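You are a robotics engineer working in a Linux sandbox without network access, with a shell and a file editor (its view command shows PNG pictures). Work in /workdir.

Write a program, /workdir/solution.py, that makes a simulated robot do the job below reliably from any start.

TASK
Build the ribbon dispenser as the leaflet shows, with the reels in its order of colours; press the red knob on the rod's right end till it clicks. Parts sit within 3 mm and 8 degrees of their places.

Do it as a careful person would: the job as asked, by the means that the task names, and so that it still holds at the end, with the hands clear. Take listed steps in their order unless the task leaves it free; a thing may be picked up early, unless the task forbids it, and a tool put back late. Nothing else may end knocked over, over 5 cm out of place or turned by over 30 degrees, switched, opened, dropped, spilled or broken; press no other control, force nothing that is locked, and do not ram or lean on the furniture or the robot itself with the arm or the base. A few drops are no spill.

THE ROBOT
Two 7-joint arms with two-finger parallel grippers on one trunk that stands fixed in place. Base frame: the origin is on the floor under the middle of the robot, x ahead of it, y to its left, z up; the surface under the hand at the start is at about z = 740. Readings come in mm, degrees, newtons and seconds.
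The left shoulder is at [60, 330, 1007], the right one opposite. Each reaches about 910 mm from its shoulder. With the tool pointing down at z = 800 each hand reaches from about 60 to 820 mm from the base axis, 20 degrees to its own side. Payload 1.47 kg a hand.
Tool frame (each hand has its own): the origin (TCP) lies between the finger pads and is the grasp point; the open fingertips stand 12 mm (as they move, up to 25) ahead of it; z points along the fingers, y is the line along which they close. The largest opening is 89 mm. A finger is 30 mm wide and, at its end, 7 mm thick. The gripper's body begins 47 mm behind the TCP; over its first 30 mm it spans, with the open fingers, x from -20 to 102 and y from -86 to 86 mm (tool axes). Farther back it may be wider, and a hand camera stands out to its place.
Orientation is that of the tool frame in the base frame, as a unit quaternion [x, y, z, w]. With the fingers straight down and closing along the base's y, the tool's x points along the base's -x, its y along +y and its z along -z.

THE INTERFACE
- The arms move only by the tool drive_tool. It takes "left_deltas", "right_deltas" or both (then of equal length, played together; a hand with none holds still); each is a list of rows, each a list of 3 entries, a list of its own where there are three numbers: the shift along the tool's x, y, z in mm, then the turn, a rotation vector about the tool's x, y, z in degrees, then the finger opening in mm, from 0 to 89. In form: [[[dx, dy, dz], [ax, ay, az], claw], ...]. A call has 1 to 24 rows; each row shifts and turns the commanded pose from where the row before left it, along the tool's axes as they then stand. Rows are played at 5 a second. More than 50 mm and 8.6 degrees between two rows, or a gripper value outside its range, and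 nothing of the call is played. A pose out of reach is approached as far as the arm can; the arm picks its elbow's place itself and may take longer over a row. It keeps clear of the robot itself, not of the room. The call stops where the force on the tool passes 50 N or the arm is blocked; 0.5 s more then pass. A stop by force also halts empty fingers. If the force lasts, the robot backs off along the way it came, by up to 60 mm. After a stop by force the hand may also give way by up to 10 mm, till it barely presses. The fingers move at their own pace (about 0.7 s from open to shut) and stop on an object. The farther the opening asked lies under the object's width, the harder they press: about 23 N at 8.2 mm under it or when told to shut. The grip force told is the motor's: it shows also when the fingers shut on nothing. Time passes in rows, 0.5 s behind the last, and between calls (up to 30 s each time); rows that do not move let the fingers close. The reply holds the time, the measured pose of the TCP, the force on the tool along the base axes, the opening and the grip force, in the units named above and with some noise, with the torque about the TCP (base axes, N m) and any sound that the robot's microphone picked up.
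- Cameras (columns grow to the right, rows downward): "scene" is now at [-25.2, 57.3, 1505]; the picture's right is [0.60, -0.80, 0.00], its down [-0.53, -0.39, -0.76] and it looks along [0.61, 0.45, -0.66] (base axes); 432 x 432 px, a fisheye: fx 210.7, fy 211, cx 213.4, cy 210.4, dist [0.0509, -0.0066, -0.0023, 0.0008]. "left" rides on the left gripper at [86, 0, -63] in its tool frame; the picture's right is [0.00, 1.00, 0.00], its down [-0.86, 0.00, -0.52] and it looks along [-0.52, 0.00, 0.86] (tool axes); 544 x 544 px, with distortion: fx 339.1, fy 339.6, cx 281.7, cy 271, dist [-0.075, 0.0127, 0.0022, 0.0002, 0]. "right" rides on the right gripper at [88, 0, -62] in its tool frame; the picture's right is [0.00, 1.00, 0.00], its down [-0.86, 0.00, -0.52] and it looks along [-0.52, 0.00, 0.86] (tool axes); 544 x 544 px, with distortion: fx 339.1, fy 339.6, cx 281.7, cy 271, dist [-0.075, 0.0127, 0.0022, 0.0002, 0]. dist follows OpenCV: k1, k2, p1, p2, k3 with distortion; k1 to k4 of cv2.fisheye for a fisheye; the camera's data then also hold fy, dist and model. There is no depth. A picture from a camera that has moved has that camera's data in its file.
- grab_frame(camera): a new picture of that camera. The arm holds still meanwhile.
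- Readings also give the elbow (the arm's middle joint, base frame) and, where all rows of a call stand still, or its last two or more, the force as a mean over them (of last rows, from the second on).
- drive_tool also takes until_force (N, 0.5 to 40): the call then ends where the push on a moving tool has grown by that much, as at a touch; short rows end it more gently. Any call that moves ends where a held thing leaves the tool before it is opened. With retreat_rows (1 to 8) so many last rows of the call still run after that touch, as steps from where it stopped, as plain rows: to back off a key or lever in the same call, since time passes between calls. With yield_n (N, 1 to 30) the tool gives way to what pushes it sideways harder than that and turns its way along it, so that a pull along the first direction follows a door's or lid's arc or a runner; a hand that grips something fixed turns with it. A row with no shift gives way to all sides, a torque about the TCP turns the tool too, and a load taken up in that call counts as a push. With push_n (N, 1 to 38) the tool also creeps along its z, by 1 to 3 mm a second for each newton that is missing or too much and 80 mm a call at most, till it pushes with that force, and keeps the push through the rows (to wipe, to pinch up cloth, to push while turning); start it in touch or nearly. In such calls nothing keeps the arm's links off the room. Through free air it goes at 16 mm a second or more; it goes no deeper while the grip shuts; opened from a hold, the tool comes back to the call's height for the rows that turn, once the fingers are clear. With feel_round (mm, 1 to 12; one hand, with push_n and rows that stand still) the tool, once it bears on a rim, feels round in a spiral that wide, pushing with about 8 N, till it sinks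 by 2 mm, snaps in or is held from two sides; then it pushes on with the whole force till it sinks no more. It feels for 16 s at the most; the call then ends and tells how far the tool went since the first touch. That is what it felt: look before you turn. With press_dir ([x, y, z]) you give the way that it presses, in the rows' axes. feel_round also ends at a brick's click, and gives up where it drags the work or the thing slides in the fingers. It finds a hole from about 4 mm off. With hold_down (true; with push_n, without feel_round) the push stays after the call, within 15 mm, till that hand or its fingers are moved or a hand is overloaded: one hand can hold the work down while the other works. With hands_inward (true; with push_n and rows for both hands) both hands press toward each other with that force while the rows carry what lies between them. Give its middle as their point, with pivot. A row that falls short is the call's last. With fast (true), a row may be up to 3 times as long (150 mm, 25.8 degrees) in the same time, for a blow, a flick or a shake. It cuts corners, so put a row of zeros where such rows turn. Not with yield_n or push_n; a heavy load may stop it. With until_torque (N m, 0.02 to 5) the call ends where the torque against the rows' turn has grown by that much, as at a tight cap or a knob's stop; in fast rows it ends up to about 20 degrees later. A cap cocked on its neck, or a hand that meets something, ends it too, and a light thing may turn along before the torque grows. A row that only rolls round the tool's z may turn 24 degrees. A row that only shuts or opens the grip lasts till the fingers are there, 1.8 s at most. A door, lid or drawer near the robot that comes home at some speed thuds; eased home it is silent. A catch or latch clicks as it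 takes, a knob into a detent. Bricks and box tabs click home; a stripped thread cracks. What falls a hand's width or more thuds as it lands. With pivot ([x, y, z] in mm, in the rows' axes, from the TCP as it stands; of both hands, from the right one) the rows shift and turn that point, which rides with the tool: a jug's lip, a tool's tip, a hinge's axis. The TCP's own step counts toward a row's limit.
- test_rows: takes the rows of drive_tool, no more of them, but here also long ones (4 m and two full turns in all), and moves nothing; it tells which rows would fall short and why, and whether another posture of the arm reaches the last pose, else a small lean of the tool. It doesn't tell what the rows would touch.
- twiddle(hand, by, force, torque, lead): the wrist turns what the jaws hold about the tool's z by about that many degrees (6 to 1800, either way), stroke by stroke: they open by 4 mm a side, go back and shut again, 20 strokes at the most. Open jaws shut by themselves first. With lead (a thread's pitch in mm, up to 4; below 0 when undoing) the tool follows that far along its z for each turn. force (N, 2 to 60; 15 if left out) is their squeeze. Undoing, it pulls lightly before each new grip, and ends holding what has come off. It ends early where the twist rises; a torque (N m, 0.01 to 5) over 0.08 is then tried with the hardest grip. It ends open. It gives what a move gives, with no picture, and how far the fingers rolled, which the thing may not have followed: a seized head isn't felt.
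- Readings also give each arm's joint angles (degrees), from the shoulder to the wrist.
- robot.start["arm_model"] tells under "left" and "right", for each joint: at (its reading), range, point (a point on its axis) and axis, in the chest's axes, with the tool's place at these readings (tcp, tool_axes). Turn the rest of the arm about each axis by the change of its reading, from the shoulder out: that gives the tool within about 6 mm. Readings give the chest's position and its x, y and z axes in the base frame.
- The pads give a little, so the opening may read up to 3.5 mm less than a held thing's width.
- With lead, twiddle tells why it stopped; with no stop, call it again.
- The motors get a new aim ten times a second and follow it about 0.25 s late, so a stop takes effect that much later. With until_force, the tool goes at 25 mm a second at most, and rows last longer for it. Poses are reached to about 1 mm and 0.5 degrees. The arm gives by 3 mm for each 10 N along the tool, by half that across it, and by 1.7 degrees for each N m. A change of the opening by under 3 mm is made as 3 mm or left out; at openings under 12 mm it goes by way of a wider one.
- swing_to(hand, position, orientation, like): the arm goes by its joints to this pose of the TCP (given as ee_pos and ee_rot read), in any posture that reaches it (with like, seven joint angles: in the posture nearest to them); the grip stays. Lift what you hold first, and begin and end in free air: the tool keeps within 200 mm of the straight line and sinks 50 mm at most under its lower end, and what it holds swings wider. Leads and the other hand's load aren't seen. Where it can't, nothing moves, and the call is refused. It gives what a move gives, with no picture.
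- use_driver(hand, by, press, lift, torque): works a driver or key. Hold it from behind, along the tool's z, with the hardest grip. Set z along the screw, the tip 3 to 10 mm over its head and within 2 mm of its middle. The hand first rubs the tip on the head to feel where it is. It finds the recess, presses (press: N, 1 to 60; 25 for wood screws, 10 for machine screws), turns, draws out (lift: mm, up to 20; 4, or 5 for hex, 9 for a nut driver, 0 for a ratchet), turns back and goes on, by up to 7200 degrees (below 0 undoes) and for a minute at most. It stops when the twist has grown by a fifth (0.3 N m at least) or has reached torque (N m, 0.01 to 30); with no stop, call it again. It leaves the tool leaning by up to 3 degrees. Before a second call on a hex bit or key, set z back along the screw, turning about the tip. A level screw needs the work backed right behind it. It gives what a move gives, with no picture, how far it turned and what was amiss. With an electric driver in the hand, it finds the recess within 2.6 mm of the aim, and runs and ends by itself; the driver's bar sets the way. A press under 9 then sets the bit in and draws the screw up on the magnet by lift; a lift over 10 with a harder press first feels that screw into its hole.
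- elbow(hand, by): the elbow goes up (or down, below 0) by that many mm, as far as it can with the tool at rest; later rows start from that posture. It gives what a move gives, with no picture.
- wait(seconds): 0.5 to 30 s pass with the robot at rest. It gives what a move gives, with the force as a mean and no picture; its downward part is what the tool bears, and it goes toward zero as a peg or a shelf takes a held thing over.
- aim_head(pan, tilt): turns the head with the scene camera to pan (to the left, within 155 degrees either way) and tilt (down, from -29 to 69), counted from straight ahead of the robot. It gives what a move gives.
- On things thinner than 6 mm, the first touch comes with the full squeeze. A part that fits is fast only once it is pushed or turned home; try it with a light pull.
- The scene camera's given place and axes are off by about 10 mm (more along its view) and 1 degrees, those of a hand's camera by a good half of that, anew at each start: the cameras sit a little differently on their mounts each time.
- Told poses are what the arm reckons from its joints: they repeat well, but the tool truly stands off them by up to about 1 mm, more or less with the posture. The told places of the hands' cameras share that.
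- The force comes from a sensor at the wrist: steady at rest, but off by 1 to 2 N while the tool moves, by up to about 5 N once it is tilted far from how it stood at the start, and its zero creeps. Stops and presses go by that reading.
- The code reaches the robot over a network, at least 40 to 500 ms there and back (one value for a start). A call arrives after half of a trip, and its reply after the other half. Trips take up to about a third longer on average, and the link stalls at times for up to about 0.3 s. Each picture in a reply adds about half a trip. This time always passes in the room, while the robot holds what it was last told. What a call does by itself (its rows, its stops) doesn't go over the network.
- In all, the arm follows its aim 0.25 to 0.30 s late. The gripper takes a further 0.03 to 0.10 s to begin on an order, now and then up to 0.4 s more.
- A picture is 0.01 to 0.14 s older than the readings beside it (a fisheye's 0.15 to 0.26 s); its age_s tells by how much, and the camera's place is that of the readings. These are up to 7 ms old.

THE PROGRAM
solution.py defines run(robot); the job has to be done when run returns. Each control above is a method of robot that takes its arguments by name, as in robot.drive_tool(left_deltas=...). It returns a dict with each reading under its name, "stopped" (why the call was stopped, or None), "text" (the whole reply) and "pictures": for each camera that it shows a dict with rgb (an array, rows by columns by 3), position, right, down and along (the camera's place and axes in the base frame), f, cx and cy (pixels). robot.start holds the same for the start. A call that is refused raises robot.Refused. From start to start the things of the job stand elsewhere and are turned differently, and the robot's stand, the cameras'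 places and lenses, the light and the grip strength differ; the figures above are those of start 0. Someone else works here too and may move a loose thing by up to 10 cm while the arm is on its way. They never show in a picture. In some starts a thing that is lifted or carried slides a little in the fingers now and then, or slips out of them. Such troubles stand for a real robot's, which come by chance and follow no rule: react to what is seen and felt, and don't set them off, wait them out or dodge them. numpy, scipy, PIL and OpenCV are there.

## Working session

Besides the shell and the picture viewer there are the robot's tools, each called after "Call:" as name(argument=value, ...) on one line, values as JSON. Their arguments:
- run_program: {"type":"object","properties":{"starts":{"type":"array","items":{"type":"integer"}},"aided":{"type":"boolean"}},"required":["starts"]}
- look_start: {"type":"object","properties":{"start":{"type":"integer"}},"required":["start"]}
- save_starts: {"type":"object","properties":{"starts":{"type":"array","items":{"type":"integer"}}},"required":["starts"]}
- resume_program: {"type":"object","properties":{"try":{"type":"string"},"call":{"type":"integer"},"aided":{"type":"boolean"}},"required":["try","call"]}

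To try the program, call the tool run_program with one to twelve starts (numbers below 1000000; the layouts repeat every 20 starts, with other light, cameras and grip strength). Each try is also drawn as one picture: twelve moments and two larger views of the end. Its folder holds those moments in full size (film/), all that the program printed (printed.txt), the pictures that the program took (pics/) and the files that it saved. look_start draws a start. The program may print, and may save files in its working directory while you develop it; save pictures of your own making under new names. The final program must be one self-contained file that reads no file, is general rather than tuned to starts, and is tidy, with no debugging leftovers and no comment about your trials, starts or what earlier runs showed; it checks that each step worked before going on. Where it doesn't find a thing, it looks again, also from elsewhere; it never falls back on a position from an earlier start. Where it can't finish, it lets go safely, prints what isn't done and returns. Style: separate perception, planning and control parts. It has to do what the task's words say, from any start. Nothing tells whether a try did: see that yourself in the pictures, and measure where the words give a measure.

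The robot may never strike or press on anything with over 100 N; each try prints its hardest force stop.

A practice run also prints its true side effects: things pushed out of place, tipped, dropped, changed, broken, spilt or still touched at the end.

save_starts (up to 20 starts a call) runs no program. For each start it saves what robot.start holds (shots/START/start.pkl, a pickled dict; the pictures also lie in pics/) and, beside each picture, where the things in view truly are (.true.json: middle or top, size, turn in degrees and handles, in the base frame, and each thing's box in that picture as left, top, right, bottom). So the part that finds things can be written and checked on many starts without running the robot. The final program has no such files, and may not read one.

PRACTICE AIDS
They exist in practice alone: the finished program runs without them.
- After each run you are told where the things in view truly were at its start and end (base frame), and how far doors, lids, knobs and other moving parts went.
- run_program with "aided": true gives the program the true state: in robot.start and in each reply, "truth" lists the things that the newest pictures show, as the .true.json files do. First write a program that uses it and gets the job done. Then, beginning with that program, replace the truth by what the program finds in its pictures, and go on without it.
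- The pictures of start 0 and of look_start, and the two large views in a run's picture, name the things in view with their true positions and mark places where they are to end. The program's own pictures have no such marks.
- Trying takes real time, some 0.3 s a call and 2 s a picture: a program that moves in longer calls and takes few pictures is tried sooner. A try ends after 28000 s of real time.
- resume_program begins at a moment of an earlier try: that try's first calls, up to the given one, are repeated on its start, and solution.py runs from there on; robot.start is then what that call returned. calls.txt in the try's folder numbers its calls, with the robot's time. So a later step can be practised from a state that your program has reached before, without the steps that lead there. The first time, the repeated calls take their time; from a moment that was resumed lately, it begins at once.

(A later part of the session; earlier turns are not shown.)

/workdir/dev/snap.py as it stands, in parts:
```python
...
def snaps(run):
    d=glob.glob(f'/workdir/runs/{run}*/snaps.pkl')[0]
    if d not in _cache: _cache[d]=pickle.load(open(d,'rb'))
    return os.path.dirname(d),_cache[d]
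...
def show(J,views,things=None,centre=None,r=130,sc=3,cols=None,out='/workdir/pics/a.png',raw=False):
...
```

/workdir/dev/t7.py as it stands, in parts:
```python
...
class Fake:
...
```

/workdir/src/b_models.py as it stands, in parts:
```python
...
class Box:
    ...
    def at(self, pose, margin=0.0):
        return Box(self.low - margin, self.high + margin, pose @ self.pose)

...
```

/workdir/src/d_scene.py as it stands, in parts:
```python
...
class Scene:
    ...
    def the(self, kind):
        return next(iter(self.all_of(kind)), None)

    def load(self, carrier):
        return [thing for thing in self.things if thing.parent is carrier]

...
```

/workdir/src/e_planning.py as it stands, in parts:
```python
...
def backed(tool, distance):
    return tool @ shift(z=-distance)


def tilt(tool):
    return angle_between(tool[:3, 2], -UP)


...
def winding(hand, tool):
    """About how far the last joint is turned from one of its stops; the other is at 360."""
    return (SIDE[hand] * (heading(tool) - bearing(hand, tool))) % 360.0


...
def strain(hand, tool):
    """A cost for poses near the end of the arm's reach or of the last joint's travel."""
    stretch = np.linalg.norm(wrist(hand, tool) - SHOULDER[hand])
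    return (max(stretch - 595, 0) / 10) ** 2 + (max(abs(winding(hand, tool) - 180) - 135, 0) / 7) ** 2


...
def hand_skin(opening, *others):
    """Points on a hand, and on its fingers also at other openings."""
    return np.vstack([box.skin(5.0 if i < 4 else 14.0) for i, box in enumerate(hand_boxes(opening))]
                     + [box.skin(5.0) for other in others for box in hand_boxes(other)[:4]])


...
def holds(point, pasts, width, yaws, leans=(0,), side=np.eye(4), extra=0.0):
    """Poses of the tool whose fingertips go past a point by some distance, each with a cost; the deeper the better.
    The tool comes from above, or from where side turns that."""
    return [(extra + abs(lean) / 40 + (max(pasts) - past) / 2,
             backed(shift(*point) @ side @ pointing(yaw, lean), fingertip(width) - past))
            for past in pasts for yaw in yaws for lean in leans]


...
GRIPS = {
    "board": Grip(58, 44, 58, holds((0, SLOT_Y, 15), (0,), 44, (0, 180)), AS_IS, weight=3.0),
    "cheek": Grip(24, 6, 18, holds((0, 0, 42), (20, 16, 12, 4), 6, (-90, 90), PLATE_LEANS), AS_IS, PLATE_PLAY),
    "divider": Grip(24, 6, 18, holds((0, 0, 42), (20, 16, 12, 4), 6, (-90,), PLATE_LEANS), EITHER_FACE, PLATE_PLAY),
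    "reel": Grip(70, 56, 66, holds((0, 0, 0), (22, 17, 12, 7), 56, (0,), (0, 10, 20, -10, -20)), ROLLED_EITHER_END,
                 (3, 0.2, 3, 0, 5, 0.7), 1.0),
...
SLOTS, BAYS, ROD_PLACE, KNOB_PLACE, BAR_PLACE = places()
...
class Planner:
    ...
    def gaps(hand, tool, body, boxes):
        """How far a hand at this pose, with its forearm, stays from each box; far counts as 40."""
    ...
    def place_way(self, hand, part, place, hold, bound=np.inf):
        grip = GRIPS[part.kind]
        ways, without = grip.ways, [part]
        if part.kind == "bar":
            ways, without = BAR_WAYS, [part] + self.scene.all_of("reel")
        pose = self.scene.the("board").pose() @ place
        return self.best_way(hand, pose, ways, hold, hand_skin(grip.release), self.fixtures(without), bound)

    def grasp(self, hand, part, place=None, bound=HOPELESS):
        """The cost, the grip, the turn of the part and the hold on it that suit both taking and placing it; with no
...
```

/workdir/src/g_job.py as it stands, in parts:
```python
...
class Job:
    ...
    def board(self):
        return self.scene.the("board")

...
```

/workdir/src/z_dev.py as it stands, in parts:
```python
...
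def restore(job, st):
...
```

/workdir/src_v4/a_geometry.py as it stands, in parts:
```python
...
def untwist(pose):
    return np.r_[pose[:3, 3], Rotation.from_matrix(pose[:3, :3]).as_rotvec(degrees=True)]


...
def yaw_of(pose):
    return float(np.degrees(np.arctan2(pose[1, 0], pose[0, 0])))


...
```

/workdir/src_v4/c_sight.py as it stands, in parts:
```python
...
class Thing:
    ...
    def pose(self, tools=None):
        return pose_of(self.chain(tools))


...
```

```bash
cd /workdir; cat dev/snap.py; cat dev/t10.py; ls runs/020_start42 runs/020_start42/pics | head -20
```

```text
exec(open('/workdir/dev/lib.py').read())
_z=open('/workdir/src/z_dev.py').read()
exec(_z[_z.index('def restore'):_z.index('class Rec')])
class Fake:
    def __init__(s,r): s.start=r
_cache={}
def snaps(run):
    d=glob.glob(f'/workdir/runs/{run}*/snaps.pkl')[0]
    if d not in _cache: _cache[d]=pickle.load(open(d,'rb'))
    return os.path.dirname(d),_cache[d]
def picfile(d,D,n):
    ns=[v['n'] for s in D['snaps'] for v in s['views']]
    fs=sorted((f for f in glob.glob(d+'/pics/*.png') if 'scene' not in f),key=lambda f:int(os.path.basename(f).split('_')[0]))
    return fs[len(fs)-len(ns)+ns.index(n)]
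def load(run,*calls):
    """Job in the state of the last of these looks, with their views."""
    d,D=snaps(run); sn=[s for s in D['snaps'] if any(v['n'] in calls for v in s['views'])]
    st=sn[-1]['state']; J=Job(Fake(st['reading'])); restore(J,st); views=[]; made={}
    for s in sn:
        for v in s['views']:
            if v['n'] not in calls: continue
            rgb=np.array(Image.open(picfile(d,D,v['n'])).convert('RGB'))
            tools={h:made.setdefault((h,c[0].tobytes()),[Link(c[0]),Link(np.eye(4),TOOL_SLACK)]) for h,c in v['tools'].items()}
            w=View(dict(v['pic'],rgb=rgb),v['hand'],J.scene.mounts[v['hand']],J.scene.lenses[v['hand']],tools,v['openings']); w.n=v['n']; views.append(w); J.latest[w.hand]=w
    J.truth=sn[-1]['truth']
    return J,views
def show(J,views,things=None,centre=None,r=130,sc=3,cols=None,out='/workdir/pics/a.png',raw=False):
    S=J.scene; tr=traces_of(views,things or S.things,S.things); ims=[]
    for v in views:
        for t in ([[],tr] if raw else [tr]):
            im=draw(v,t,sc,rot=False)
            if centre is not None:
                c=np.clip(v.project(np.array([centre]))[0],r,544-r).astype(int); im=im[(c[1]-r)*sc:(c[1]+r)*sc,(c[0]-r)*sc:(c[0]+r)*sc]
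            ims.append(im[::-1,::-1])
    tile(ims,cols or min(len(ims),2),out)
exec(open('/workdir/dev/snap.py').read())
def plan(J,part,place):
    P=J.planner; hands=HANDEDNESS[part.kind]; t0=time.time()
    plans = [(price, hand, place) for hand, price in hands.items()]
    plans += [(HANDING_ON + hands.get(OTHER[hand], 40) / 5, hand, None) for hand in HANDS]
    least=HOPELESS; best=None
    for price,h,g in sorted(plans,key=lambda p:p[0]):
        c,grip,way,hold=P.grasp(h,part,g,least-price)
        if grip: least=price+c; best=(h,g,c,grip,way,hold)
    if not best: return 'NONE t%.0f'%(time.time()-t0),None
    h,g,c,grip,way,hold=best; tool=part.pose()@way@hold
    gap=P.gaps(h,tool,hand_skin(grip.opening,grip.width),P.fixtures([part])).min()
    s='%s %s c%.0f w%.0f/%.0f tilt%.0f gap%.1f t%.0f'%(h,'direct' if g is not None else 'rescue',c,grip.width,grip.opening,tilt(tool),gap,time.time()-t0)
    if g is None and OTHER[h] in hands:
        keep=part.parent,part.link; part.put(h,inverse(hold),LOOSE); J.arms.reading[h+'_gripper_width']=grip.width
        s+=' meetings %d'%len(P.meetings(h,grip.release,part,place)); part.parent,part.link=keep
    return s,best
if __name__=='__main__' and sys.argv[0].endswith('t10.py'):
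  for run,n,place in (('019_start35',210,SLOTS[3]),('019_start39',112,SLOTS[0]),('019_start37',299,SLOTS[3]),('019_start40',817,BAR_PLACE),('019_start38',None,SLOTS[0])):
    d,D=snaps(run); k=min(c for c in D['marks'] if D['marks'][c][0] in('fetch','leave') and c>=(n or 95)-5); st=D['marks'][k][1]
    J=Job(Fake(st['reading'])); restore(J,st); part=[t for t in J.scene.things if t.parent is J.scene.table and t.kind in IN_SEAT][0]
    print(run,part.kind,plan(J,part,place)[0],flush=True)
runs/020_start42:
calls.txt
film
film.png
log.txt
pics
printed.txt
snaps.pkl
solution.py

runs/020_start42/pics:
000_left.json
000_left.png
000_right.json
000_right.png
000_scene.json
000_scene.png
003_left.json
003_left.png
008_right.json
```

```bash
cd /workdir; cat src/c_*.py
```

```text
# ---------------------------------------------------------------------------
# Perception, first half: pictures, and fitting shapes to their edges
# ---------------------------------------------------------------------------

HANDS = ("left", "right")
CAMERA_MOUNT = frame([86.5, 0.0, -62.8], [0, 1, 0], [-0.5165, 0.0, 0.8563])
WOOD = (160, 128, 90)


class Link:
    """A pose that a fit may change. It is expected at mean, give or take spread (three shifts, three turns)."""

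    def __init__(self, pose=np.eye(4), spread=(0, 0, 0, 0, 0, 0)):
        self.pose, self.mean, self.spread = pose, pose, np.array(spread, float)

    def strayed(self):
        return untwist(inverse(self.mean) @ self.pose)

    def nudge(self, step):
        self.pose = self.pose @ twist(step)


class Lens:
    """How a lens departs from its data: focal length (per cent), centre (pixels), distortion (per cent)."""

    def __init__(self):
        self.error, self.spread = np.zeros(4), np.array([0.3, 1.5, 1.5, 0.1])

    def strayed(self):
        return self.error

    def nudge(self, step):
        self.error = self.error + step


def pose_of(chain):
    return functools.reduce(np.matmul, [link.pose for link in chain])


class Thing:
    """A thing and its pose on its parent, which is another thing or a hand."""

    def __init__(self, kind, parent, pose, spread):
        self.kind, self.shape, self.colour = kind, SHAPES.get(kind), None
        self.put(parent, pose, spread)

    def put(self, parent, pose, spread):
        self.parent, self.link = parent, Link(pose, spread)

    def chain(self, tools):
        if self.parent in HANDS:
            return tools[self.parent] + [self.link]
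        return (self.parent.chain(tools) if self.parent else []) + [self.link]

    def in_hand(self):
        return self.parent in HANDS or self.parent is not None and self.parent.in_hand()

    def pose(self, tools=None):
        return pose_of(self.chain(tools))


def edge_field(image):
    """For each pixel the way of its edge as cosine and sine of twice the angle, scaled by how clear the edge is."""
    smooth = cv2.GaussianBlur(image.astype(np.float32), (0, 0), 0.8)
    gx, gy = (cv2.Sobel(smooth, cv2.CV_32F, *order, scale=0.125) for order in ((1, 0), (0, 1)))
    field = cv2.GaussianBlur(np.dstack([(gx * gx - gy * gy).sum(axis=2), 2 * (gx * gy).sum(axis=2)]), (0, 0), 0.8)
    return field / (np.linalg.norm(field, axis=2, keepdims=True) + 60.0)


def doubled(directions):
    x, y = np.moveaxis(directions, -1, 0)
    return np.stack([x * x - y * y, 2 * x * y], axis=-1)


def pick(image, pixels):
    """The image's values at an array of rows by columns of pixels."""
    return cv2.remap(image, pixels.astype(np.float32), None, cv2.INTER_LINEAR)


def hsv(rgb):
    return cv2.cvtColor(rgb.astype(np.float32) / 255, cv2.COLOR_RGB2HSV)


def balance(rgb):
    """The picture with its colour cast and exposure evened out by the wood that it shows."""
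    hue, saturation, brightness = np.moveaxis(hsv(rgb[::4, ::4]), -1, 0)
    wood = rgb[::4, ::4][(hue > 20) & (hue < 52) & (saturation > 0.22) & (saturation < 0.7) & (brightness > 0.3)]
    gain = np.array(WOOD) / np.median(wood, axis=0) if len(wood) > 300 else 1.0
    return np.clip(cv2.GaussianBlur(rgb, (0, 0), 0.6) * gain, 0, 255).astype(np.uint8)


class View:
    """A picture of a hand's camera, with the chains of links that lead to both tools as they then stood."""

    def __init__(self, picture, hand, mount, lens, tools, openings):
        self.picture, self.hand, self.lens, self.tools, self.openings = picture, hand, lens, tools, openings
        self.chain = tools[hand] + [mount]
        self.rgb = np.ascontiguousarray(picture["rgb"])
        self.light = cv2.GaussianBlur(self.rgb.astype(np.float32) ** 2 / 255, (0, 0), 0.6)
        self.field = edge_field(self.rgb)
        self.balanced = balance(self.rgb)

    @property
    def eye(self):
        return pose_of(self.chain)[:3, 3]

    def moved(self, tools, openings):
        """This view as it would be with the hands at other poses; good only for asking what it shows."""
        view = copy.copy(self)
        view.tools, view.openings = {hand: [Link(pose)] for hand, pose in tools.items()}, openings
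        view.chain = view.tools[self.hand] + self.chain[-1:]
        return view

    def project(self, points, lens_step=0.0):
        data, error = self.picture, self.lens.error + lens_step
        k1, k2, p1, p2, k3 = data["dist"]
        x, y, z = np.moveaxis(carry(inverse(pose_of(self.chain)), points), -1, 0)
        x, y = x / np.maximum(z, 1e-3), y / np.maximum(z, 1e-3)
        rr = np.minimum(x * x + y * y, 4.0)
        radial = 1 + rr * (k1 + error[3] / 100 + rr * (k2 + rr * k3))
        u = x * radial + 2 * p1 * x * y + p2 * (rr + 2 * x * x)
        v = y * radial + p1 * (rr + 2 * y * y) + 2 * p2 * x * y
        zoom = 1 + error[0] / 100
        pixels = np.stack([u * data["f"] * zoom + data["cx"] + error[1],
                           v * data["fy"] * zoom + data["cy"] + error[2]], axis=-1)
        return np.where(rr[..., None] < 4.0, pixels, -100.0)

    def shows(self, points, things=(), hands=HANDS):
        """Which points lie in the picture, with none of these things and hands before them."""
        pixels, eye = self.project(points), self.eye
        seen = np.all((pixels > 4) & (pixels < np.array(self.rgb.shape[1::-1]) - 5), axis=1)
        for hand in hands:
            boxes = hand_boxes(self.openings[hand])
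            for box in boxes[:-2] if hand == self.hand else boxes:
                seen[seen] = ~box.at(pose_of(self.tools[hand]), 0.7).hides(points[seen], eye)
        for thing in things:
            back = inverse(thing.pose(self.tools))
            seen[seen] = ~thing.shape.hides(carry(back, points[seen]), carry(back, eye))
        return seen

    def colours(self, points):
        """Hue (degrees), saturation and brightness (0 to 1) where the points appear."""
        return hsv(pick(self.balanced, self.project(points).reshape(-1, 1, 2)))[:, 0]

    def flatten(self, points):
        """The picture laid on a grid of points, and where on it something is seen."""
        coarse = points[::3, ::3]
        seen = self.shows(coarse.reshape(-1, 3)).reshape(coarse.shape[:2]).astype(np.uint8)
        seen = cv2.resize(cv2.erode(seen, np.ones((3, 3))), points.shape[1::-1], interpolation=cv2.INTER_NEAREST)
        return pick(self.balanced, self.project(points)), seen > 0


class Trace:
    """The edge points of a thing that a view ought to show."""

    def __init__(self, view, thing, others):
        self.view, self.thing, self.chain = view, thing, thing.chain(view.tools)
        pose = pose_of(self.chain)
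        points, tangents = thing.shape.edges(carry(inverse(pose), view.eye))
        if thing.kind == "fingers":
            seen = view.shows(carry(pose, points), hands=()) & (thing.parent == view.hand)
        else:
            seen = view.shows(carry(pose, points), {thing, *others})
        self.points, self.tangents = points[seen], tangents[seen]
        self.trust = np.ones(len(self.points))

    def project(self, poses=None):
        """The points in the base frame and in the picture, and the edges' normals there."""
        poses = pose_of(self.chain) if poses is None else poses
        points = carry_all(poses, self.points)
        pixels = self.view.project(points)
        along = unit(self.view.project(carry_all(poses, self.points + 0.2 * self.tangents)) - pixels)
        return points, pixels, along[..., ::-1] * [-1, 1]

    def measure(self, reach):
        """How far the picture's edges lie off the points along the normals, and how clear they are."""
        _, pixels, normals = self.project()
        steps = np.arange(-reach - 1, reach + 1.01, 0.5)
        line = pixels[:, None] + steps[None, :, None] * normals[:, None]
        along = (normals[:, ::-1] * [1, -1])[:, None]
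        light = np.mean([pick(self.view.light, line + side * along) for side in (-1.2, 0, 1.2)], axis=0)
        slope = np.linalg.norm(light[:, 2:] - light[:, :-2], axis=2)
        shade = np.sqrt(255 * np.maximum(light, 0))
        contrast = np.linalg.norm(shade[:, 2:] - shade[:, :-2], axis=2)
        peak = (slope[:, 1:-1] >= slope[:, :-2]) & (slope[:, 1:-1] > slope[:, 2:])
        merit = peak * slope[:, 1:-1] * np.exp(-2 * (steps[2:-2] / reach) ** 2)
        row, best = np.arange(len(pixels)), merit.argmax(axis=1) + 1
        before, top, after = slope[row, best - 1], slope[row, best], slope[row, best + 1]
        offset = steps[best + 1] + 0.25 * (before - after) / np.minimum(before - 2 * top + after, -1e-6)
        clear = np.clip((contrast[row, best] - 3) / 12, 0, 1) * peak.any(axis=1)
        return np.clip(offset, -reach, reach), clear * self.trust

    def support(self, poses=None):
        """How much edge of the right way the picture has under each point."""
        _, pixels, normals = self.project(poses)
        field = pick(self.view.field, pixels.reshape(-1, len(self.points), 2)).reshape(pixels.shape)
        return (field * doubled(normals)).sum(axis=-1)

    def jacobian(self, columns, width):
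        points, pixels, normals = self.project()

        def rate(moved):
            return ((moved - pixels) * normals).sum(axis=1) / 0.1

        pull = np.column_stack([rate(self.view.project(points + 0.1 * axis)) for axis in np.eye(3)])
        rows = np.zeros((len(points), width))
        for chain, sign in ((self.chain, 1), (self.view.chain, -1)):
            for depth, link in enumerate(chain):
                if link in columns:
                    pose = pose_of(chain[:depth + 1])
                    local = pull @ pose[:3, :3]
                    lever = np.radians(np.cross(carry(inverse(pose), points), local))
                    rows[:, columns[link]] += sign * np.hstack([local, lever])
        if self.view.lens in columns:
            rows[:, columns[self.view.lens]] = np.column_stack(
                [rate(self.view.project(points, 0.1 * axis)) for axis in np.eye(4)])
        return rows


def traces_of(views, things, others):
    """The traces of the things in the views. Edges that run close beside others are hardly trusted."""
    found = []
    for view in views:
        traces = [trace for trace in (Trace(view, thing, others) for thing in things) if len(trace.points) > 2]
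        if not traces:
            continue
        _, pixels, normals = (np.vstack(column) for column in zip(*(trace.project() for trace in traces)))
        a, b = cKDTree(pixels).query_pairs(5, output_type="ndarray").T
        across = np.abs(((pixels[a] - pixels[b]) * normals[a]).sum(axis=1))
        crowded = (np.abs((normals[a] * normals[b]).sum(axis=1)) > 0.95) & (across > 0.7) & (across < 3)
        trust = np.ones(len(pixels))
        trust[np.r_[a[crowded], b[crowded]]] = 0.1
        for trace, share in zip(traces, np.split(trust, np.cumsum([len(trace.points) for trace in traces]))):
            trace.trust = share
        found += traces
    return found


def fit(traces, free, reaches):
    """Changes the free links and lenses till the traces lie on the pictures' edges, seeking ever nearer."""
    if not traces:
        return
    free = list(dict.fromkeys(free))
    ends = np.cumsum([len(item.spread) for item in free])
    columns = {item: slice(end - len(item.spread), end) for item, end in zip(free, ends)}
    stiffness = 1 / np.maximum(np.concatenate([item.spread for item in free]), 1e-4) ** 2
    for reach in reaches:
        offset, clear = (np.concatenate(column) for column in zip(*(trace.measure(reach) for trace in traces)))
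        rows = np.vstack([trace.jacobian(columns, ends[-1]) for trace in traces])
        strayed = np.concatenate([item.strayed() for item in free])
        step = np.zeros(ends[-1])
        for scale in reach / np.array([2.0, 3.0, 4.0, 4.0]):
            weighted = rows.T * (clear / (1 + ((offset - rows @ step) / scale) ** 2) ** 2)
            step = np.linalg.solve(weighted @ rows + np.diag(stiffness), weighted @ offset - stiffness * strayed)
        for item in free:
            item.nudge(step[columns[item]])


def sweep(traces, link, spans, steps):
    """Sets the link to the pose on a grid about it (six spans and steps) where the traces have most support."""
    axes = [np.arange(-int(span / step), int(span / step) + 1) * step for span, step in zip(spans, steps)]
    sixes = np.array(list(itertools.product(*axes)), float)
    moves = twists(sixes)
    support = -0.01 * np.linalg.norm(sixes / np.maximum(spans, 1e-6), axis=1)
    total = sum(len(trace.points) for trace in traces)
    for trace in traces:
        few = copy.copy(trace)
        stride = max(1, total // 250)
        few.points, few.tangents = trace.points[::stride], trace.tangents[::stride]
        if link in trace.chain:
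            pivot = pose_of(trace.chain[:trace.chain.index(link) + 1])
            poses = pivot @ moves @ inverse(pivot) @ pose_of(trace.chain)
        else:
            pivot = pose_of(trace.view.chain)
            poses = pivot @ np.linalg.inv(moves) @ inverse(pivot) @ pose_of(trace.chain)
        support += few.support(poses).sum(axis=1) * stride / total
    link.nudge(sixes[support.argmax()])


def agreement(traces):
    """The share of the traces' points that lie on an edge of the picture."""
    hits = total = 0.0
    for trace in traces:
        offset, clear = trace.measure(2.5)
        hits += (np.minimum(clear * 2, trace.trust) * (np.abs(offset) < 0.8) * (trace.support() > 0.1)).sum()
        total += trace.trust.sum()
    return hits / (total + 10)
```

```bash
cd /workdir; export OMP_NUM_THREADS=1; cat > dev/q.py <<'E'
exec(open('/workdir/dev/t10.py').read())
J,V=load('020_start42',782,786,791,794,798,805); k=J.scene.the('knob')
d,D=snaps('020_start42'); st=D['marks'][794][1]
J2=Job(Fake(st['reading'])); restore(J2,st); k.link=J2.scene.the('knob').link
show(J,V,[k],centre=k.pose()[:3,3],r=45,sc=4,cols=4,raw=True)
print([t for t in J.truth if 'knob' in t['name']])
st=D['marks'][758][1]; J=Job(Fake(st['reading'])); restore(J,st); P=J.planner; k=J.scene.the('knob')
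print('board',J.board.pose()[:3,3],yaw_of(J.board.pose()),'knob',k.pose()[:3,3],k.pose()[:3,0])
c,grip,way,hold=P.grasp('right',k,KNOB_PLACE); tool=k.pose()@way@hold
print(c,tool.round(2), P.place_way('right',k,KNOB_PLACE,hold)[0])
for t in J.scene.things:
    if t is not k: print(t.kind,P.gaps('right',tool,hand_skin(grip.opening,grip.width),[b.at(t.pose()) for b in t.shape.boxes]).min().round(1),end='; ')
print(strain('right',tool),winding('right',tool))
E
python3 dev/q.py
```

```text
[{'name': 'rod knob', 'centre': [345.0, 141.0, 751.0], 'size': [22.0, 22.0, 19.0], 'yaw': -171.0, 'tilt': 90, 'foot_top_z': [736.0, 766.0]}]
board [482.42  -9.81 740.12] -90.45921278451817 knob [288.33  -3.21 759.33] [ 0.18 -0.98  0.01]
61.2820352390476 [[  0.18  -0.95  -0.25 294.55]
 [ -0.98  -0.17  -0.05 -10.12]
 [  0.01   0.26  -0.97 777.68]
 [  0.     0.     0.     1.  ]] 8.174932531337587
board 40.0; reel holder 40.0; reel 40.0; reel 40.0; reel 40.0; reel 40.0; reel 40.0; plate holder 40.0; divider 40.0; cheek 40.0; divider 40.0; divider 40.0; cheek 40.0; divider 40.0; rod holder -0.1; rod 40.0; bar 2.0; 0.0 313.6426428010222
```

View /workdir/pics/a.png

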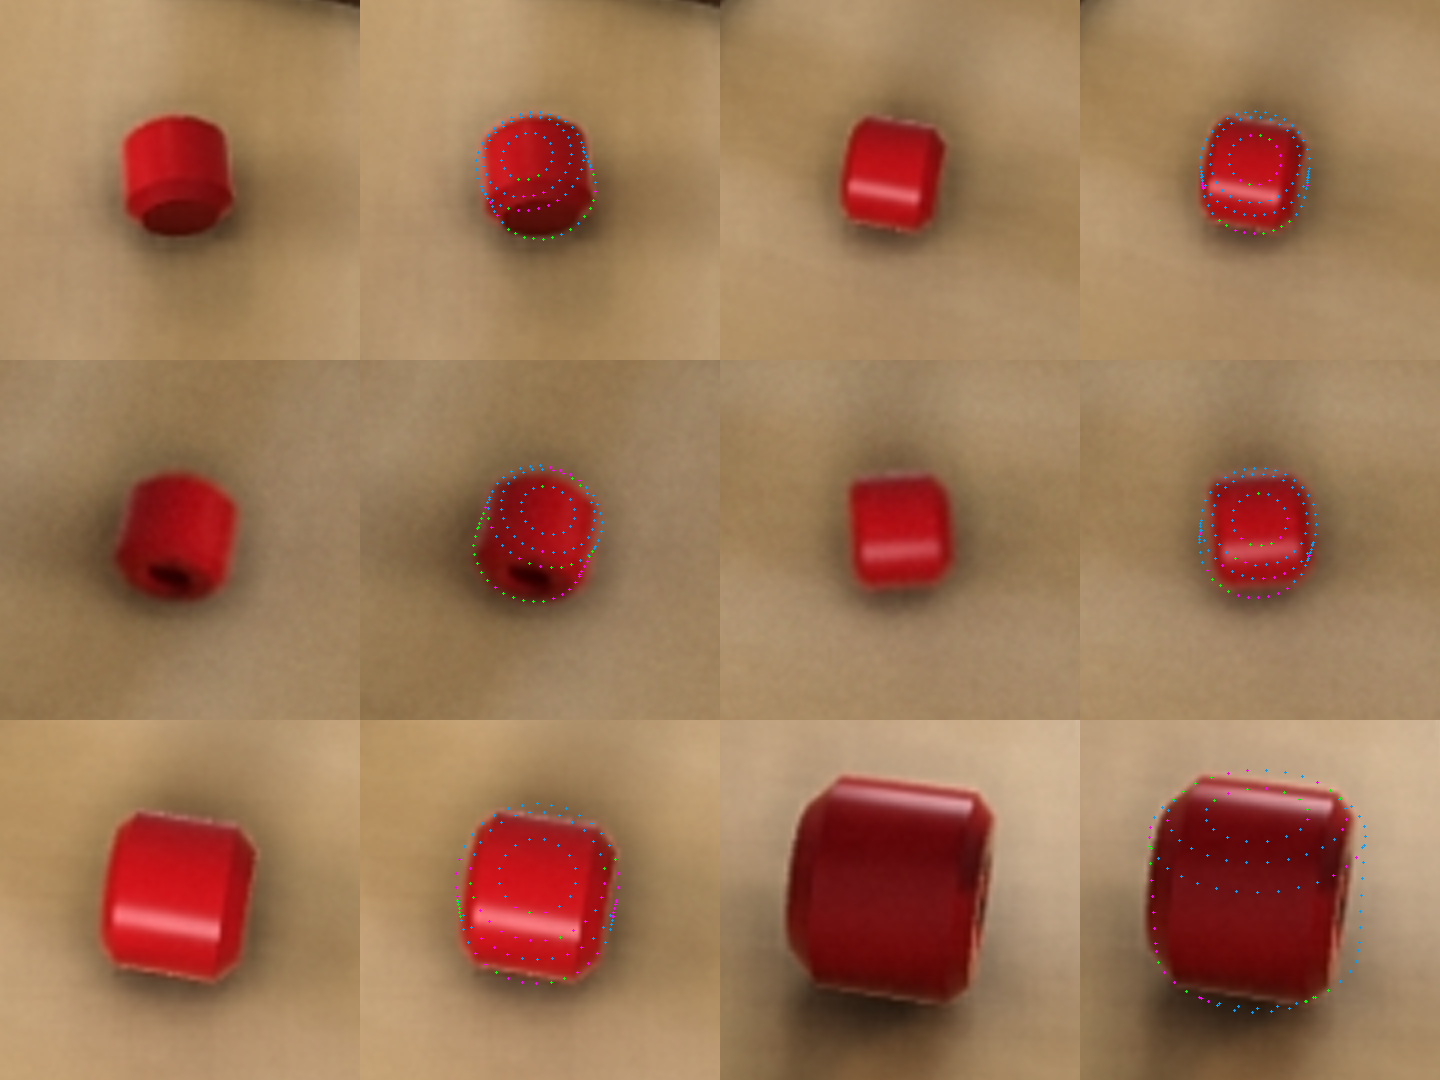

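```bash
cd /workdir; export OMP_NUM_THREADS=1; cat > dev/q.py <<'E'
exec(open('/workdir/dev/t10.py').read())
d,D=snaps('020_start42')
st=D['marks'][758][1]; J=Job(Fake(st['reading'])); restore(J,st); P=J.planner; k=J.scene.the('knob'); grip=GRIPS['knob']
print(untwist(k.link.pose), untwist(J.scene.the('bar').link.pose), untwist(J.scene.the('rod holder').link.pose))
body=hand_skin(grip.opening,grip.width)
for price,hold in grip.holds[:5]:
    print('hold',price,untwist(hold).round(1),'place %.1f'%P.place_way('right',k,KNOB_PLACE,hold)[0])
    for w in grip.ways:
        tool=k.pose()@w@hold
        if tilt(tool)<25:
            print('  tilt %.0f'%tilt(tool),'strain %.1f'%strain('right',tool),[[ round(P.gaps('right',backed(tool,b),body,[bx.at(t.pose()) for bx in t.shape.boxes]).min(),1) for t in (J.scene.the('rod holder'),J.scene.the('bar'))] for b in (0,9,30)])
E
python3 dev/q.py; grep -h "grasp right knob  " runs/0[12]*/log.txt | awk '{print $7}' | sort -n | tr '\n' ' '; for s in 41 42 43 44 45 46 47 48 49 50 51 52; do echo; echo -n "$s: "; grep -E "grasp .* (knob|rod|bar)  " runs/020_start$s/log.txt | awk '{print $5,$7}' | awk '!s[$1]++' | tr '\n' ' '; done
```

```text
[ 0.01 -3.33 19.2   0.   -0.31 -0.52] [ -1.29 -32.63  24.24  -0.     0.22   0.48] [291.6   -2.59   0.    -0.     0.   -79.33]
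hold 0.0 [   8.   -0.   16. -180.    0.    0.] place 7.9
  tilt 0 strain 0.0 [[np.float64(2.2), np.float64(-2.1)], [np.float64(11.2), np.float64(1.1)], [np.float64(31.3), np.float64(12.6)]]
  tilt 8 strain 0.0 [[np.float64(-0.4), np.float64(-2.3)], [np.float64(8.5), np.float64(-2.5)], [np.float64(29.4), np.float64(9.1)]]
  tilt 15 strain 0.0 [[np.float64(-3.0), np.float64(-2.2)], [np.float64(5.7), np.float64(-2.1)], [np.float64(26.0), np.float64(5.7)]]
  tilt 23 strain 0.0 [[np.float64(-3.9), np.float64(-2.5)], [np.float64(3.0), np.float64(-2.4)], [np.float64(22.4), np.float64(2.1)]]
  tilt 23 strain 0.0 [[np.float64(-3.9), np.float64(1.3)], [np.float64(3.0), np.float64(4.6)], [np.float64(22.4), np.float64(23.0)]]
  tilt 15 strain 0.0 [[np.float64(-3.0), np.float64(-0.7)], [np.float64(5.7), np.float64(3.7)], [np.float64(26.0), np.float64(19.7)]]
  tilt 8 strain 0.0 [[np.float64(-0.4), np.float64(-1.7)], [np.float64(8.5), np.float64(3.1)], [np.float64(29.4), np.float64(16.1)]]
hold 3.0 [   8.   -0.   19. -180.    0.    0.] place 8.2
  tilt 0 strain 0.0 [[np.float64(5.2), np.float64(-2.1)], [np.float64(14.2), np.float64(2.9)], [np.float64(32.9), np.float64(15.5)]]
  tilt 8 strain 0.0 [[np.float64(2.6), np.float64(-3.0)], [np.float64(11.5), np.float64(0.5)], [np.float64(31.4), np.float64(12.1)]]
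  tilt 15 strain 0.0 [[np.float64(-0.1), np.float64(-3.2)], [np.float64(8.6), np.float64(-3.3)], [np.float64(28.9), np.float64(8.6)]]
  tilt 23 strain 0.0 [[np.float64(-2.6), np.float64(-1.9)], [np.float64(5.7), np.float64(-1.9)], [np.float64(25.1), np.float64(4.9)]]
  tilt 23 strain 0.0 [[np.float64(-2.6), np.float64(2.3)], [np.float64(5.7), np.float64(6.4)], [np.float64(25.1), np.float64(26.0)]]
  tilt 15 strain 0.0 [[np.float64(-0.1), np.float64(2.0)], [np.float64(8.6), np.float64(4.5)], [np.float64(28.9), np.float64(22.6)]]
  tilt 8 strain 0.0 [[np.float64(2.6), np.float64(-1.2)], [np.float64(11.5), np.float64(3.5)], [np.float64(31.1), np.float64(19.1)]]
hold 8.0 [  8.   0.  16.   0. 180.   0.] place 7.9
  tilt 0 strain 0.0 [[np.float64(2.2), np.float64(-2.1)], [np.float64(11.2), np.float64(1.1)], [np.float64(31.3), np.float64(12.6)]]
  tilt 8 strain 0.0 [[np.float64(-0.4), np.float64(-2.3)], [np.float64(8.5), np.float64(-2.5)], [np.float64(29.4), np.float64(9.1)]]
  tilt 15 strain 0.0 [[np.float64(-3.0), np.float64(-2.2)], [np.float64(5.7), np.float64(-2.1)], [np.float64(26.0), np.float64(5.7)]]
  tilt 23 strain 0.0 [[np.float64(-3.9), np.float64(-2.5)], [np.float64(3.0), np.float64(-2.4)], [np.float64(22.4), np.float64(2.1)]]
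  tilt 23 strain 0.0 [[np.float64(-3.9), np.float64(1.3)], [np.float64(3.0), np.float64(4.6)], [np.float64(22.4), np.float64(23.0)]]
  tilt 15 strain 0.0 [[np.float64(-3.0), np.float64(-0.7)], [np.float64(5.7), np.float64(3.7)], [np.float64(26.0), np.float64(19.7)]]
  tilt 8 strain 0.0 [[np.float64(-0.4), np.float64(-1.7)], [np.float64(8.5), np.float64(3.1)], [np.float64(29.4), np.float64(16.1)]]
hold 11.0 [  8.   0.  19.   0. 180.   0.] place 8.2
  tilt 0 strain 0.0 [[np.float64(5.2), np.float64(-2.1)], [np.float64(14.2), np.float64(2.9)], [np.float64(32.9), np.float64(15.5)]]
  tilt 8 strain 0.0 [[np.float64(2.6), np.float64(-3.0)], [np.float64(11.5), np.float64(0.5)], [np.float64(31.4), np.float64(12.1)]]
  tilt 15 strain 0.0 [[np.float64(-0.1), np.float64(-3.2)], [np.float64(8.6), np.float64(-3.3)], [np.float64(28.9), np.float64(8.6)]]
  tilt 23 strain 0.0 [[np.float64(-2.6), np.float64(-1.9)], [np.float64(5.7), np.float64(-1.9)], [np.float64(25.1), np.float64(4.9)]]
  tilt 23 strain 0.0 [[np.float64(-2.6), np.float64(2.3)], [np.float64(5.7), np.float64(6.4)], [np.float64(25.1), np.float64(26.0)]]
  tilt 15 strain 0.0 [[np.float64(-0.1), np.float64(2.0)], [np.float64(8.6), np.float64(4.5)], [np.float64(28.9), np.float64(22.6)]]
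  tilt 8 strain 0.0 [[np.float64(2.6), np.float64(-1.2)], [np.float64(11.5), np.float64(3.5)], [np.float64(31.1), np.float64(19.1)]]
hold 12.0 [  15.   -0.   19. -180.    0.    0.] place 0.2
  tilt 0 strain 0.0 [[np.float64(5.2), np.float64(-2.2)], [np.float64(14.2), np.float64(2.8)], [np.float64(27.4), np.float64(15.6)]]
  tilt 8 strain 0.0 [[np.float64(2.6), np.float64(-3.2)], [np.float64(11.5), np.float64(0.6)], [np.float64(25.6), np.float64(12.1)]]
  tilt 15 strain 0.0 [[np.float64(-0.1), np.float64(-3.1)], [np.float64(8.6), np.float64(-3.2)], [np.float64(23.7), np.float64(8.7)]]
  tilt 23 strain 0.0 [[np.float64(-2.5), np.float64(-2.0)], [np.float64(5.8), np.float64(-1.9)], [np.float64(22.0), np.float64(4.9)]]
  tilt 23 strain 0.0 [[np.float64(-2.5), np.float64(2.2)], [np.float64(5.8), np.float64(6.3)], [np.float64(21.5), np.float64(26.0)]]
  tilt 15 strain 0.0 [[np.float64(-0.1), np.float64(2.1)], [np.float64(8.6), np.float64(4.3)], [np.float64(23.2), np.float64(22.6)]]
  tilt 8 strain 0.0 [[np.float64(2.6), np.float64(-1.1)], [np.float64(11.5), np.float64(3.4)], [np.float64(25.3), np.float64(19.1)]]
9.5 9.5 13.5 13.5 13.7 13.7 13.7 13.7 14.4 14.4 15.2 15.2 16.7 16.7 16.8 16.8 16.9 16.9 21.7 21.7 21.8 21.8 22.0 22.0 22.7 22.7 23.0 23.0 24.2 24.2 24.3 24.3 24.4 24.4 24.7 24.7 24.7 24.7 24.8 25.4 25.4 25.5 25.5 26.2 26.4 27.2 27.2 28.4 28.7 28.8 31.4 31.8 32.3 32.8 33.9 34.2 34.2 46.5 48.3 61.3 61.5 61.6 63.3 63.5 63.5 87.6 138.4 
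41: 
42: rod 10.1 knob 61.3 
43: rod 11.9 knob 22.7 bar 8.2 
44: rod 8.0 knob 14.4 bar 8.2 
45: 
46: 
47: rod 7.7 knob 61.6 
48: 
49: rod 13.4 knob 15.2 
50: rod 8.1 knob 16.7 bar 8.2 
51: rod 9.2 knob 13.7 
52: rod 7.8 knob 16.9 bar 8.2 
```

```bash
cd /workdir; f(){ grep -E "DROP|seek|rescue|== (hand_on|search|leave|drag|set_down)|cannot|short|STOP [^d]|sees.*False" runs/020_start$1/log.txt | awk '{k=$0; sub(/^\[[0-9 ]*\]/,"",k); if(k!=p)print; p=k}' | cut -c1-175; }; echo "### 41"; f 41 | sed -n 1,60p
```

```text
### 41
[47 65] DROP cheek
[47 71] == set_down real 161 cpu 19
[63 97] seek [53, 56, 60, 63] cheek teal True [506.2 -67.7 767. ] x [ 0.74 -0.67 -0.  ] z [ 0. -0.  1.] agree 0.80 truth [506. -68. 767.]
[87 139]   r 17 {'until_force': 4.0} p [582.7  -4.4 791.9] e [ 0.4 -0.6  3.6  0.1 -0.1 -0.1] F [0.2 0.2 0.3] w 6.1 STOP stopped in row 17 (right hand): the force on the tool c
[106 164] DROP cheek
[106 171] == set_down real 362 cpu 26
[123 202] seek [113, 116, 120, 123] cheek teal True [514.4 136.7 771.4] x [ 0.32 -0.95 -0.  ] z [-0.01 -0.    1.  ] agree 0.77 truth [514. 137. 771.]
[146 244]   r 17 {'until_force': 4.0} p [539.5 112.1 791.1] e [-0.3 -0.3  4.1 -0.1  0.3  0.1] F [-0.1  0.2  0.6] w 6.1 STOP stopped in row 17 (right hand): the force on the to
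[165 266] DROP divider
[165 273] == set_down real 582 cpu 35
[182 305] seek [172, 175, 179, 182] divider None True [549.1  82.5 771.2] x [-0.32  0.95  0.  ] z [-0.01 -0.    1.  ] agree 0.66 truth [548.  83. 771.]
[198 327] DROP divider
[198 332] == set_down real 678 cpu 41
[215 359] seek [205, 208, 212, 215] divider None True [507.7 -11.7 766.4] x [ 0.99 -0.12  0.01] z [ 0.01  0.   -1.  ] agree 0.81 truth [507. -12. 767.]
[215 359] grasp left divider rescue cost 0.0 tilt 0 w 44 58 hold [  0.   0. -10.   0. 179.   0.]
[229 386] == hand_on divider real 762 cpu 46
[229 386] == set_down real 763 cpu 47
[233 401]   l 10 {'until_force': 3} p [320.3 -59.6 803.9] e [ 0.1  0.4  2.3  0.  -0.  -0.1] F [-0.5 -1.   0.9] w 44.1 STOP stopped in row 10 (left hand): the force on the tool
[249 424] seek [239, 242, 246, 249] divider None True [321.5 -59.6 765.9] x [ 0.99 -0.12  0.01] z [ 0.01 -0.01 -1.  ] agree 0.85 truth [321. -60. 767.]
[249 424] grasp left divider rescue cost 0.0 tilt 0 w 44 58 hold [  0.   0. -10.   0. 180.   0.]
[263 450] == hand_on divider real 861 cpu 58
[263 450] == set_down real 862 cpu 59
[268 465]   l 10 {'until_force': 3} p [319.6 -60.1 803.3] e [-0.6 -1.   1.7 -0.  -0.  -0. ] F [-0.7 -1.1  1.2] w 44.1 STOP stopped in row 10 (left hand): the force on the tool
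[285 489] seek [274, 277, 282, 285] divider None True [321.  -60.5 766.1] x [ 0.99 -0.12  0.01] z [ 0.01 -0.   -1.  ] agree 0.86 truth [320. -60. 767.]
[285 489] grasp left divider rescue cost 0.0 tilt 0 w 44 58 hold [  0.   0. -10.   0. 180.   0.]
[298 513] == hand_on divider real 948 cpu 70
[298 513] == set_down real 949 cpu 71
[302 527]   l 10 {'until_force': 3} p [319.5 -60.5 804.4] e [-0.2 -0.3  2.8  0.  -0.  -0. ] F [-0.7 -0.6  1.1] w 44.1 STOP stopped in row 10 (left hand): the force on the tool
[319 550] seek [308, 311, 316, 319] divider None True [319.7 -60.7 766.2] x [ 0.99 -0.11  0.01] z [ 0.01 -0.   -1.  ] agree 0.84 truth [319. -61. 767.]
[319 550] grasp left divider rescue cost 0.0 tilt 0 w 44 58 hold [  0.   0. -10.   0. 180.   0.]
[335 578] == hand_on divider real 1034 cpu 82
[335 578] == set_down real 1035 cpu 82
[339 592]   l 10 {'until_force': 3} p [320.4 -59.7 804.7] e [ 0.5  0.5  3.1  0.  -0.   0. ] F [-1.  -0.6  0.8] w 44.1 STOP stopped in row 10 (left hand): the force on the tool
[356 616] seek [345, 348, 353, 356] divider None True [320.3 -59.5 766. ] x [ 0.99 -0.11  0.01] z [ 0.01 -0.   -1.  ] agree 0.86 truth [320. -59. 767.]
[356 616] grasp left divider rescue cost 0.0 tilt 0 w 44 58 hold [  0.   0. -10.   0. 180.   0.]
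[369 640] == hand_on divider real 1098 cpu 93
[369 640] == set_down real 1100 cpu 94
[373 655]   l 10 {'until_force': 3} p [481.1 -40.6 804.5] e [ 0.3  0.2  2.9 -0.1  0.1 -0. ] F [-0.7 -0.8  0.8] w 44.1 STOP stopped in row 10 (left hand): the force on the tool
[390 680] seek [379, 382, 387, 390] divider None True [481.1 -40.7 766.2] x [-0.99  0.11 -0.01] z [ 0.01 -0.01 -1.  ] agree 0.82 truth [480. -41. 767.]
[390 680] grasp left divider rescue cost 0.0 tilt 0 w 44 58 hold [  -0.   -0.  -10. -180.   -0.    1.]
[395 693] sees [395] divider False [ 1.02 -0.48  0.26 -0.39  0.31  0.42] agree 0.53
[396 695] grasp left divider rescue cost 0.3 tilt 0 w 6 20 hold [   0.    0.  -11. -127. -127.   -0.]
[408 713] == hand_on divider real 1180 cpu 107
[408 713] == set_down real 1181 cpu 108
[412 728]   l 10 {'until_force': 3} p [479.5 -39.6 803.6] e [ 0.2  0.   1.6 -0.1  0.1 -0. ] F [-0.8 -0.3  1.4] w 6.1 STOP stopped in row 10 (left hand): the force on the tool 
[430 751] seek [418, 421, 427, 430] divider None True [480.7 -40.9 766.6] x [-0.99  0.1  -0.02] z [ 0.02 -0.   -1.  ] agree 0.83 truth [480. -41. 767.]
[430 751] grasp left divider rescue cost 0.0 tilt 0 w 44 58 hold [  -0.   -0.  -10. -180.   -0.    1.]
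[435 765] sees [435] divider False [ 1.1  -0.55  0.46 -0.09  0.61  0.33] agree 0.61
[436 767] grasp left divider rescue cost 0.3 tilt 0 w 6 20 hold [   0.    0.  -11. -127. -127.   -0.]
[449 786] == hand_on divider real 1267 cpu 122
[449 786] == set_down real 1268 cpu 123
[453 800]   l 10 {'until_force': 3} p [478.8 -39.3 803.4] e [-0.5  0.4  1.5  0.  -0.   0. ] F [-0.2 -0.7  0.9] w 6.1 STOP stopped in row 10 (left hand): the force on the tool 
[471 824] seek [459, 462, 468, 471] divider None True [479.9 -39.9 766.5] x [-0.99  0.1  -0.01] z [ 0.01 -0.   -1.  ] agree 0.82 truth [479. -40. 767.]
[471 824] grasp left divider rescue cost 0.0 tilt 0 w 44 58 hold [  -0.   -0.  -10. -180.   -0.    1.]
[476 837] sees [476] divider False [ 1.07 -0.31  0.43 -0.18  0.33  0.53] agree 0.62
[477 839] grasp left divider rescue cost 0.3 tilt 0 w 6 20 hold [   0.    0.  -11. -127. -127.   -0.]
[489 857] == hand_on divider real 1364 cpu 136
[489 857] == set_down real 1366 cpu 137
[493 871]   l 10 {'until_force': 3} p [480.1 -37.6 803.9] e [ 0.5  0.7  1.5 -0.   0.  -0. ] F [-0.3 -0.4  0.7] w 6.1 STOP stopped in row 10 (left hand): the force on the tool 
[511 895] seek [499, 502, 507, 511] divider None True [480.7 -39.9 765.9] x [-1.    0.09 -0.01] z [ 0.01 -0.   -1.  ] agree 0.85 truth [480. -40. 767.]
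```

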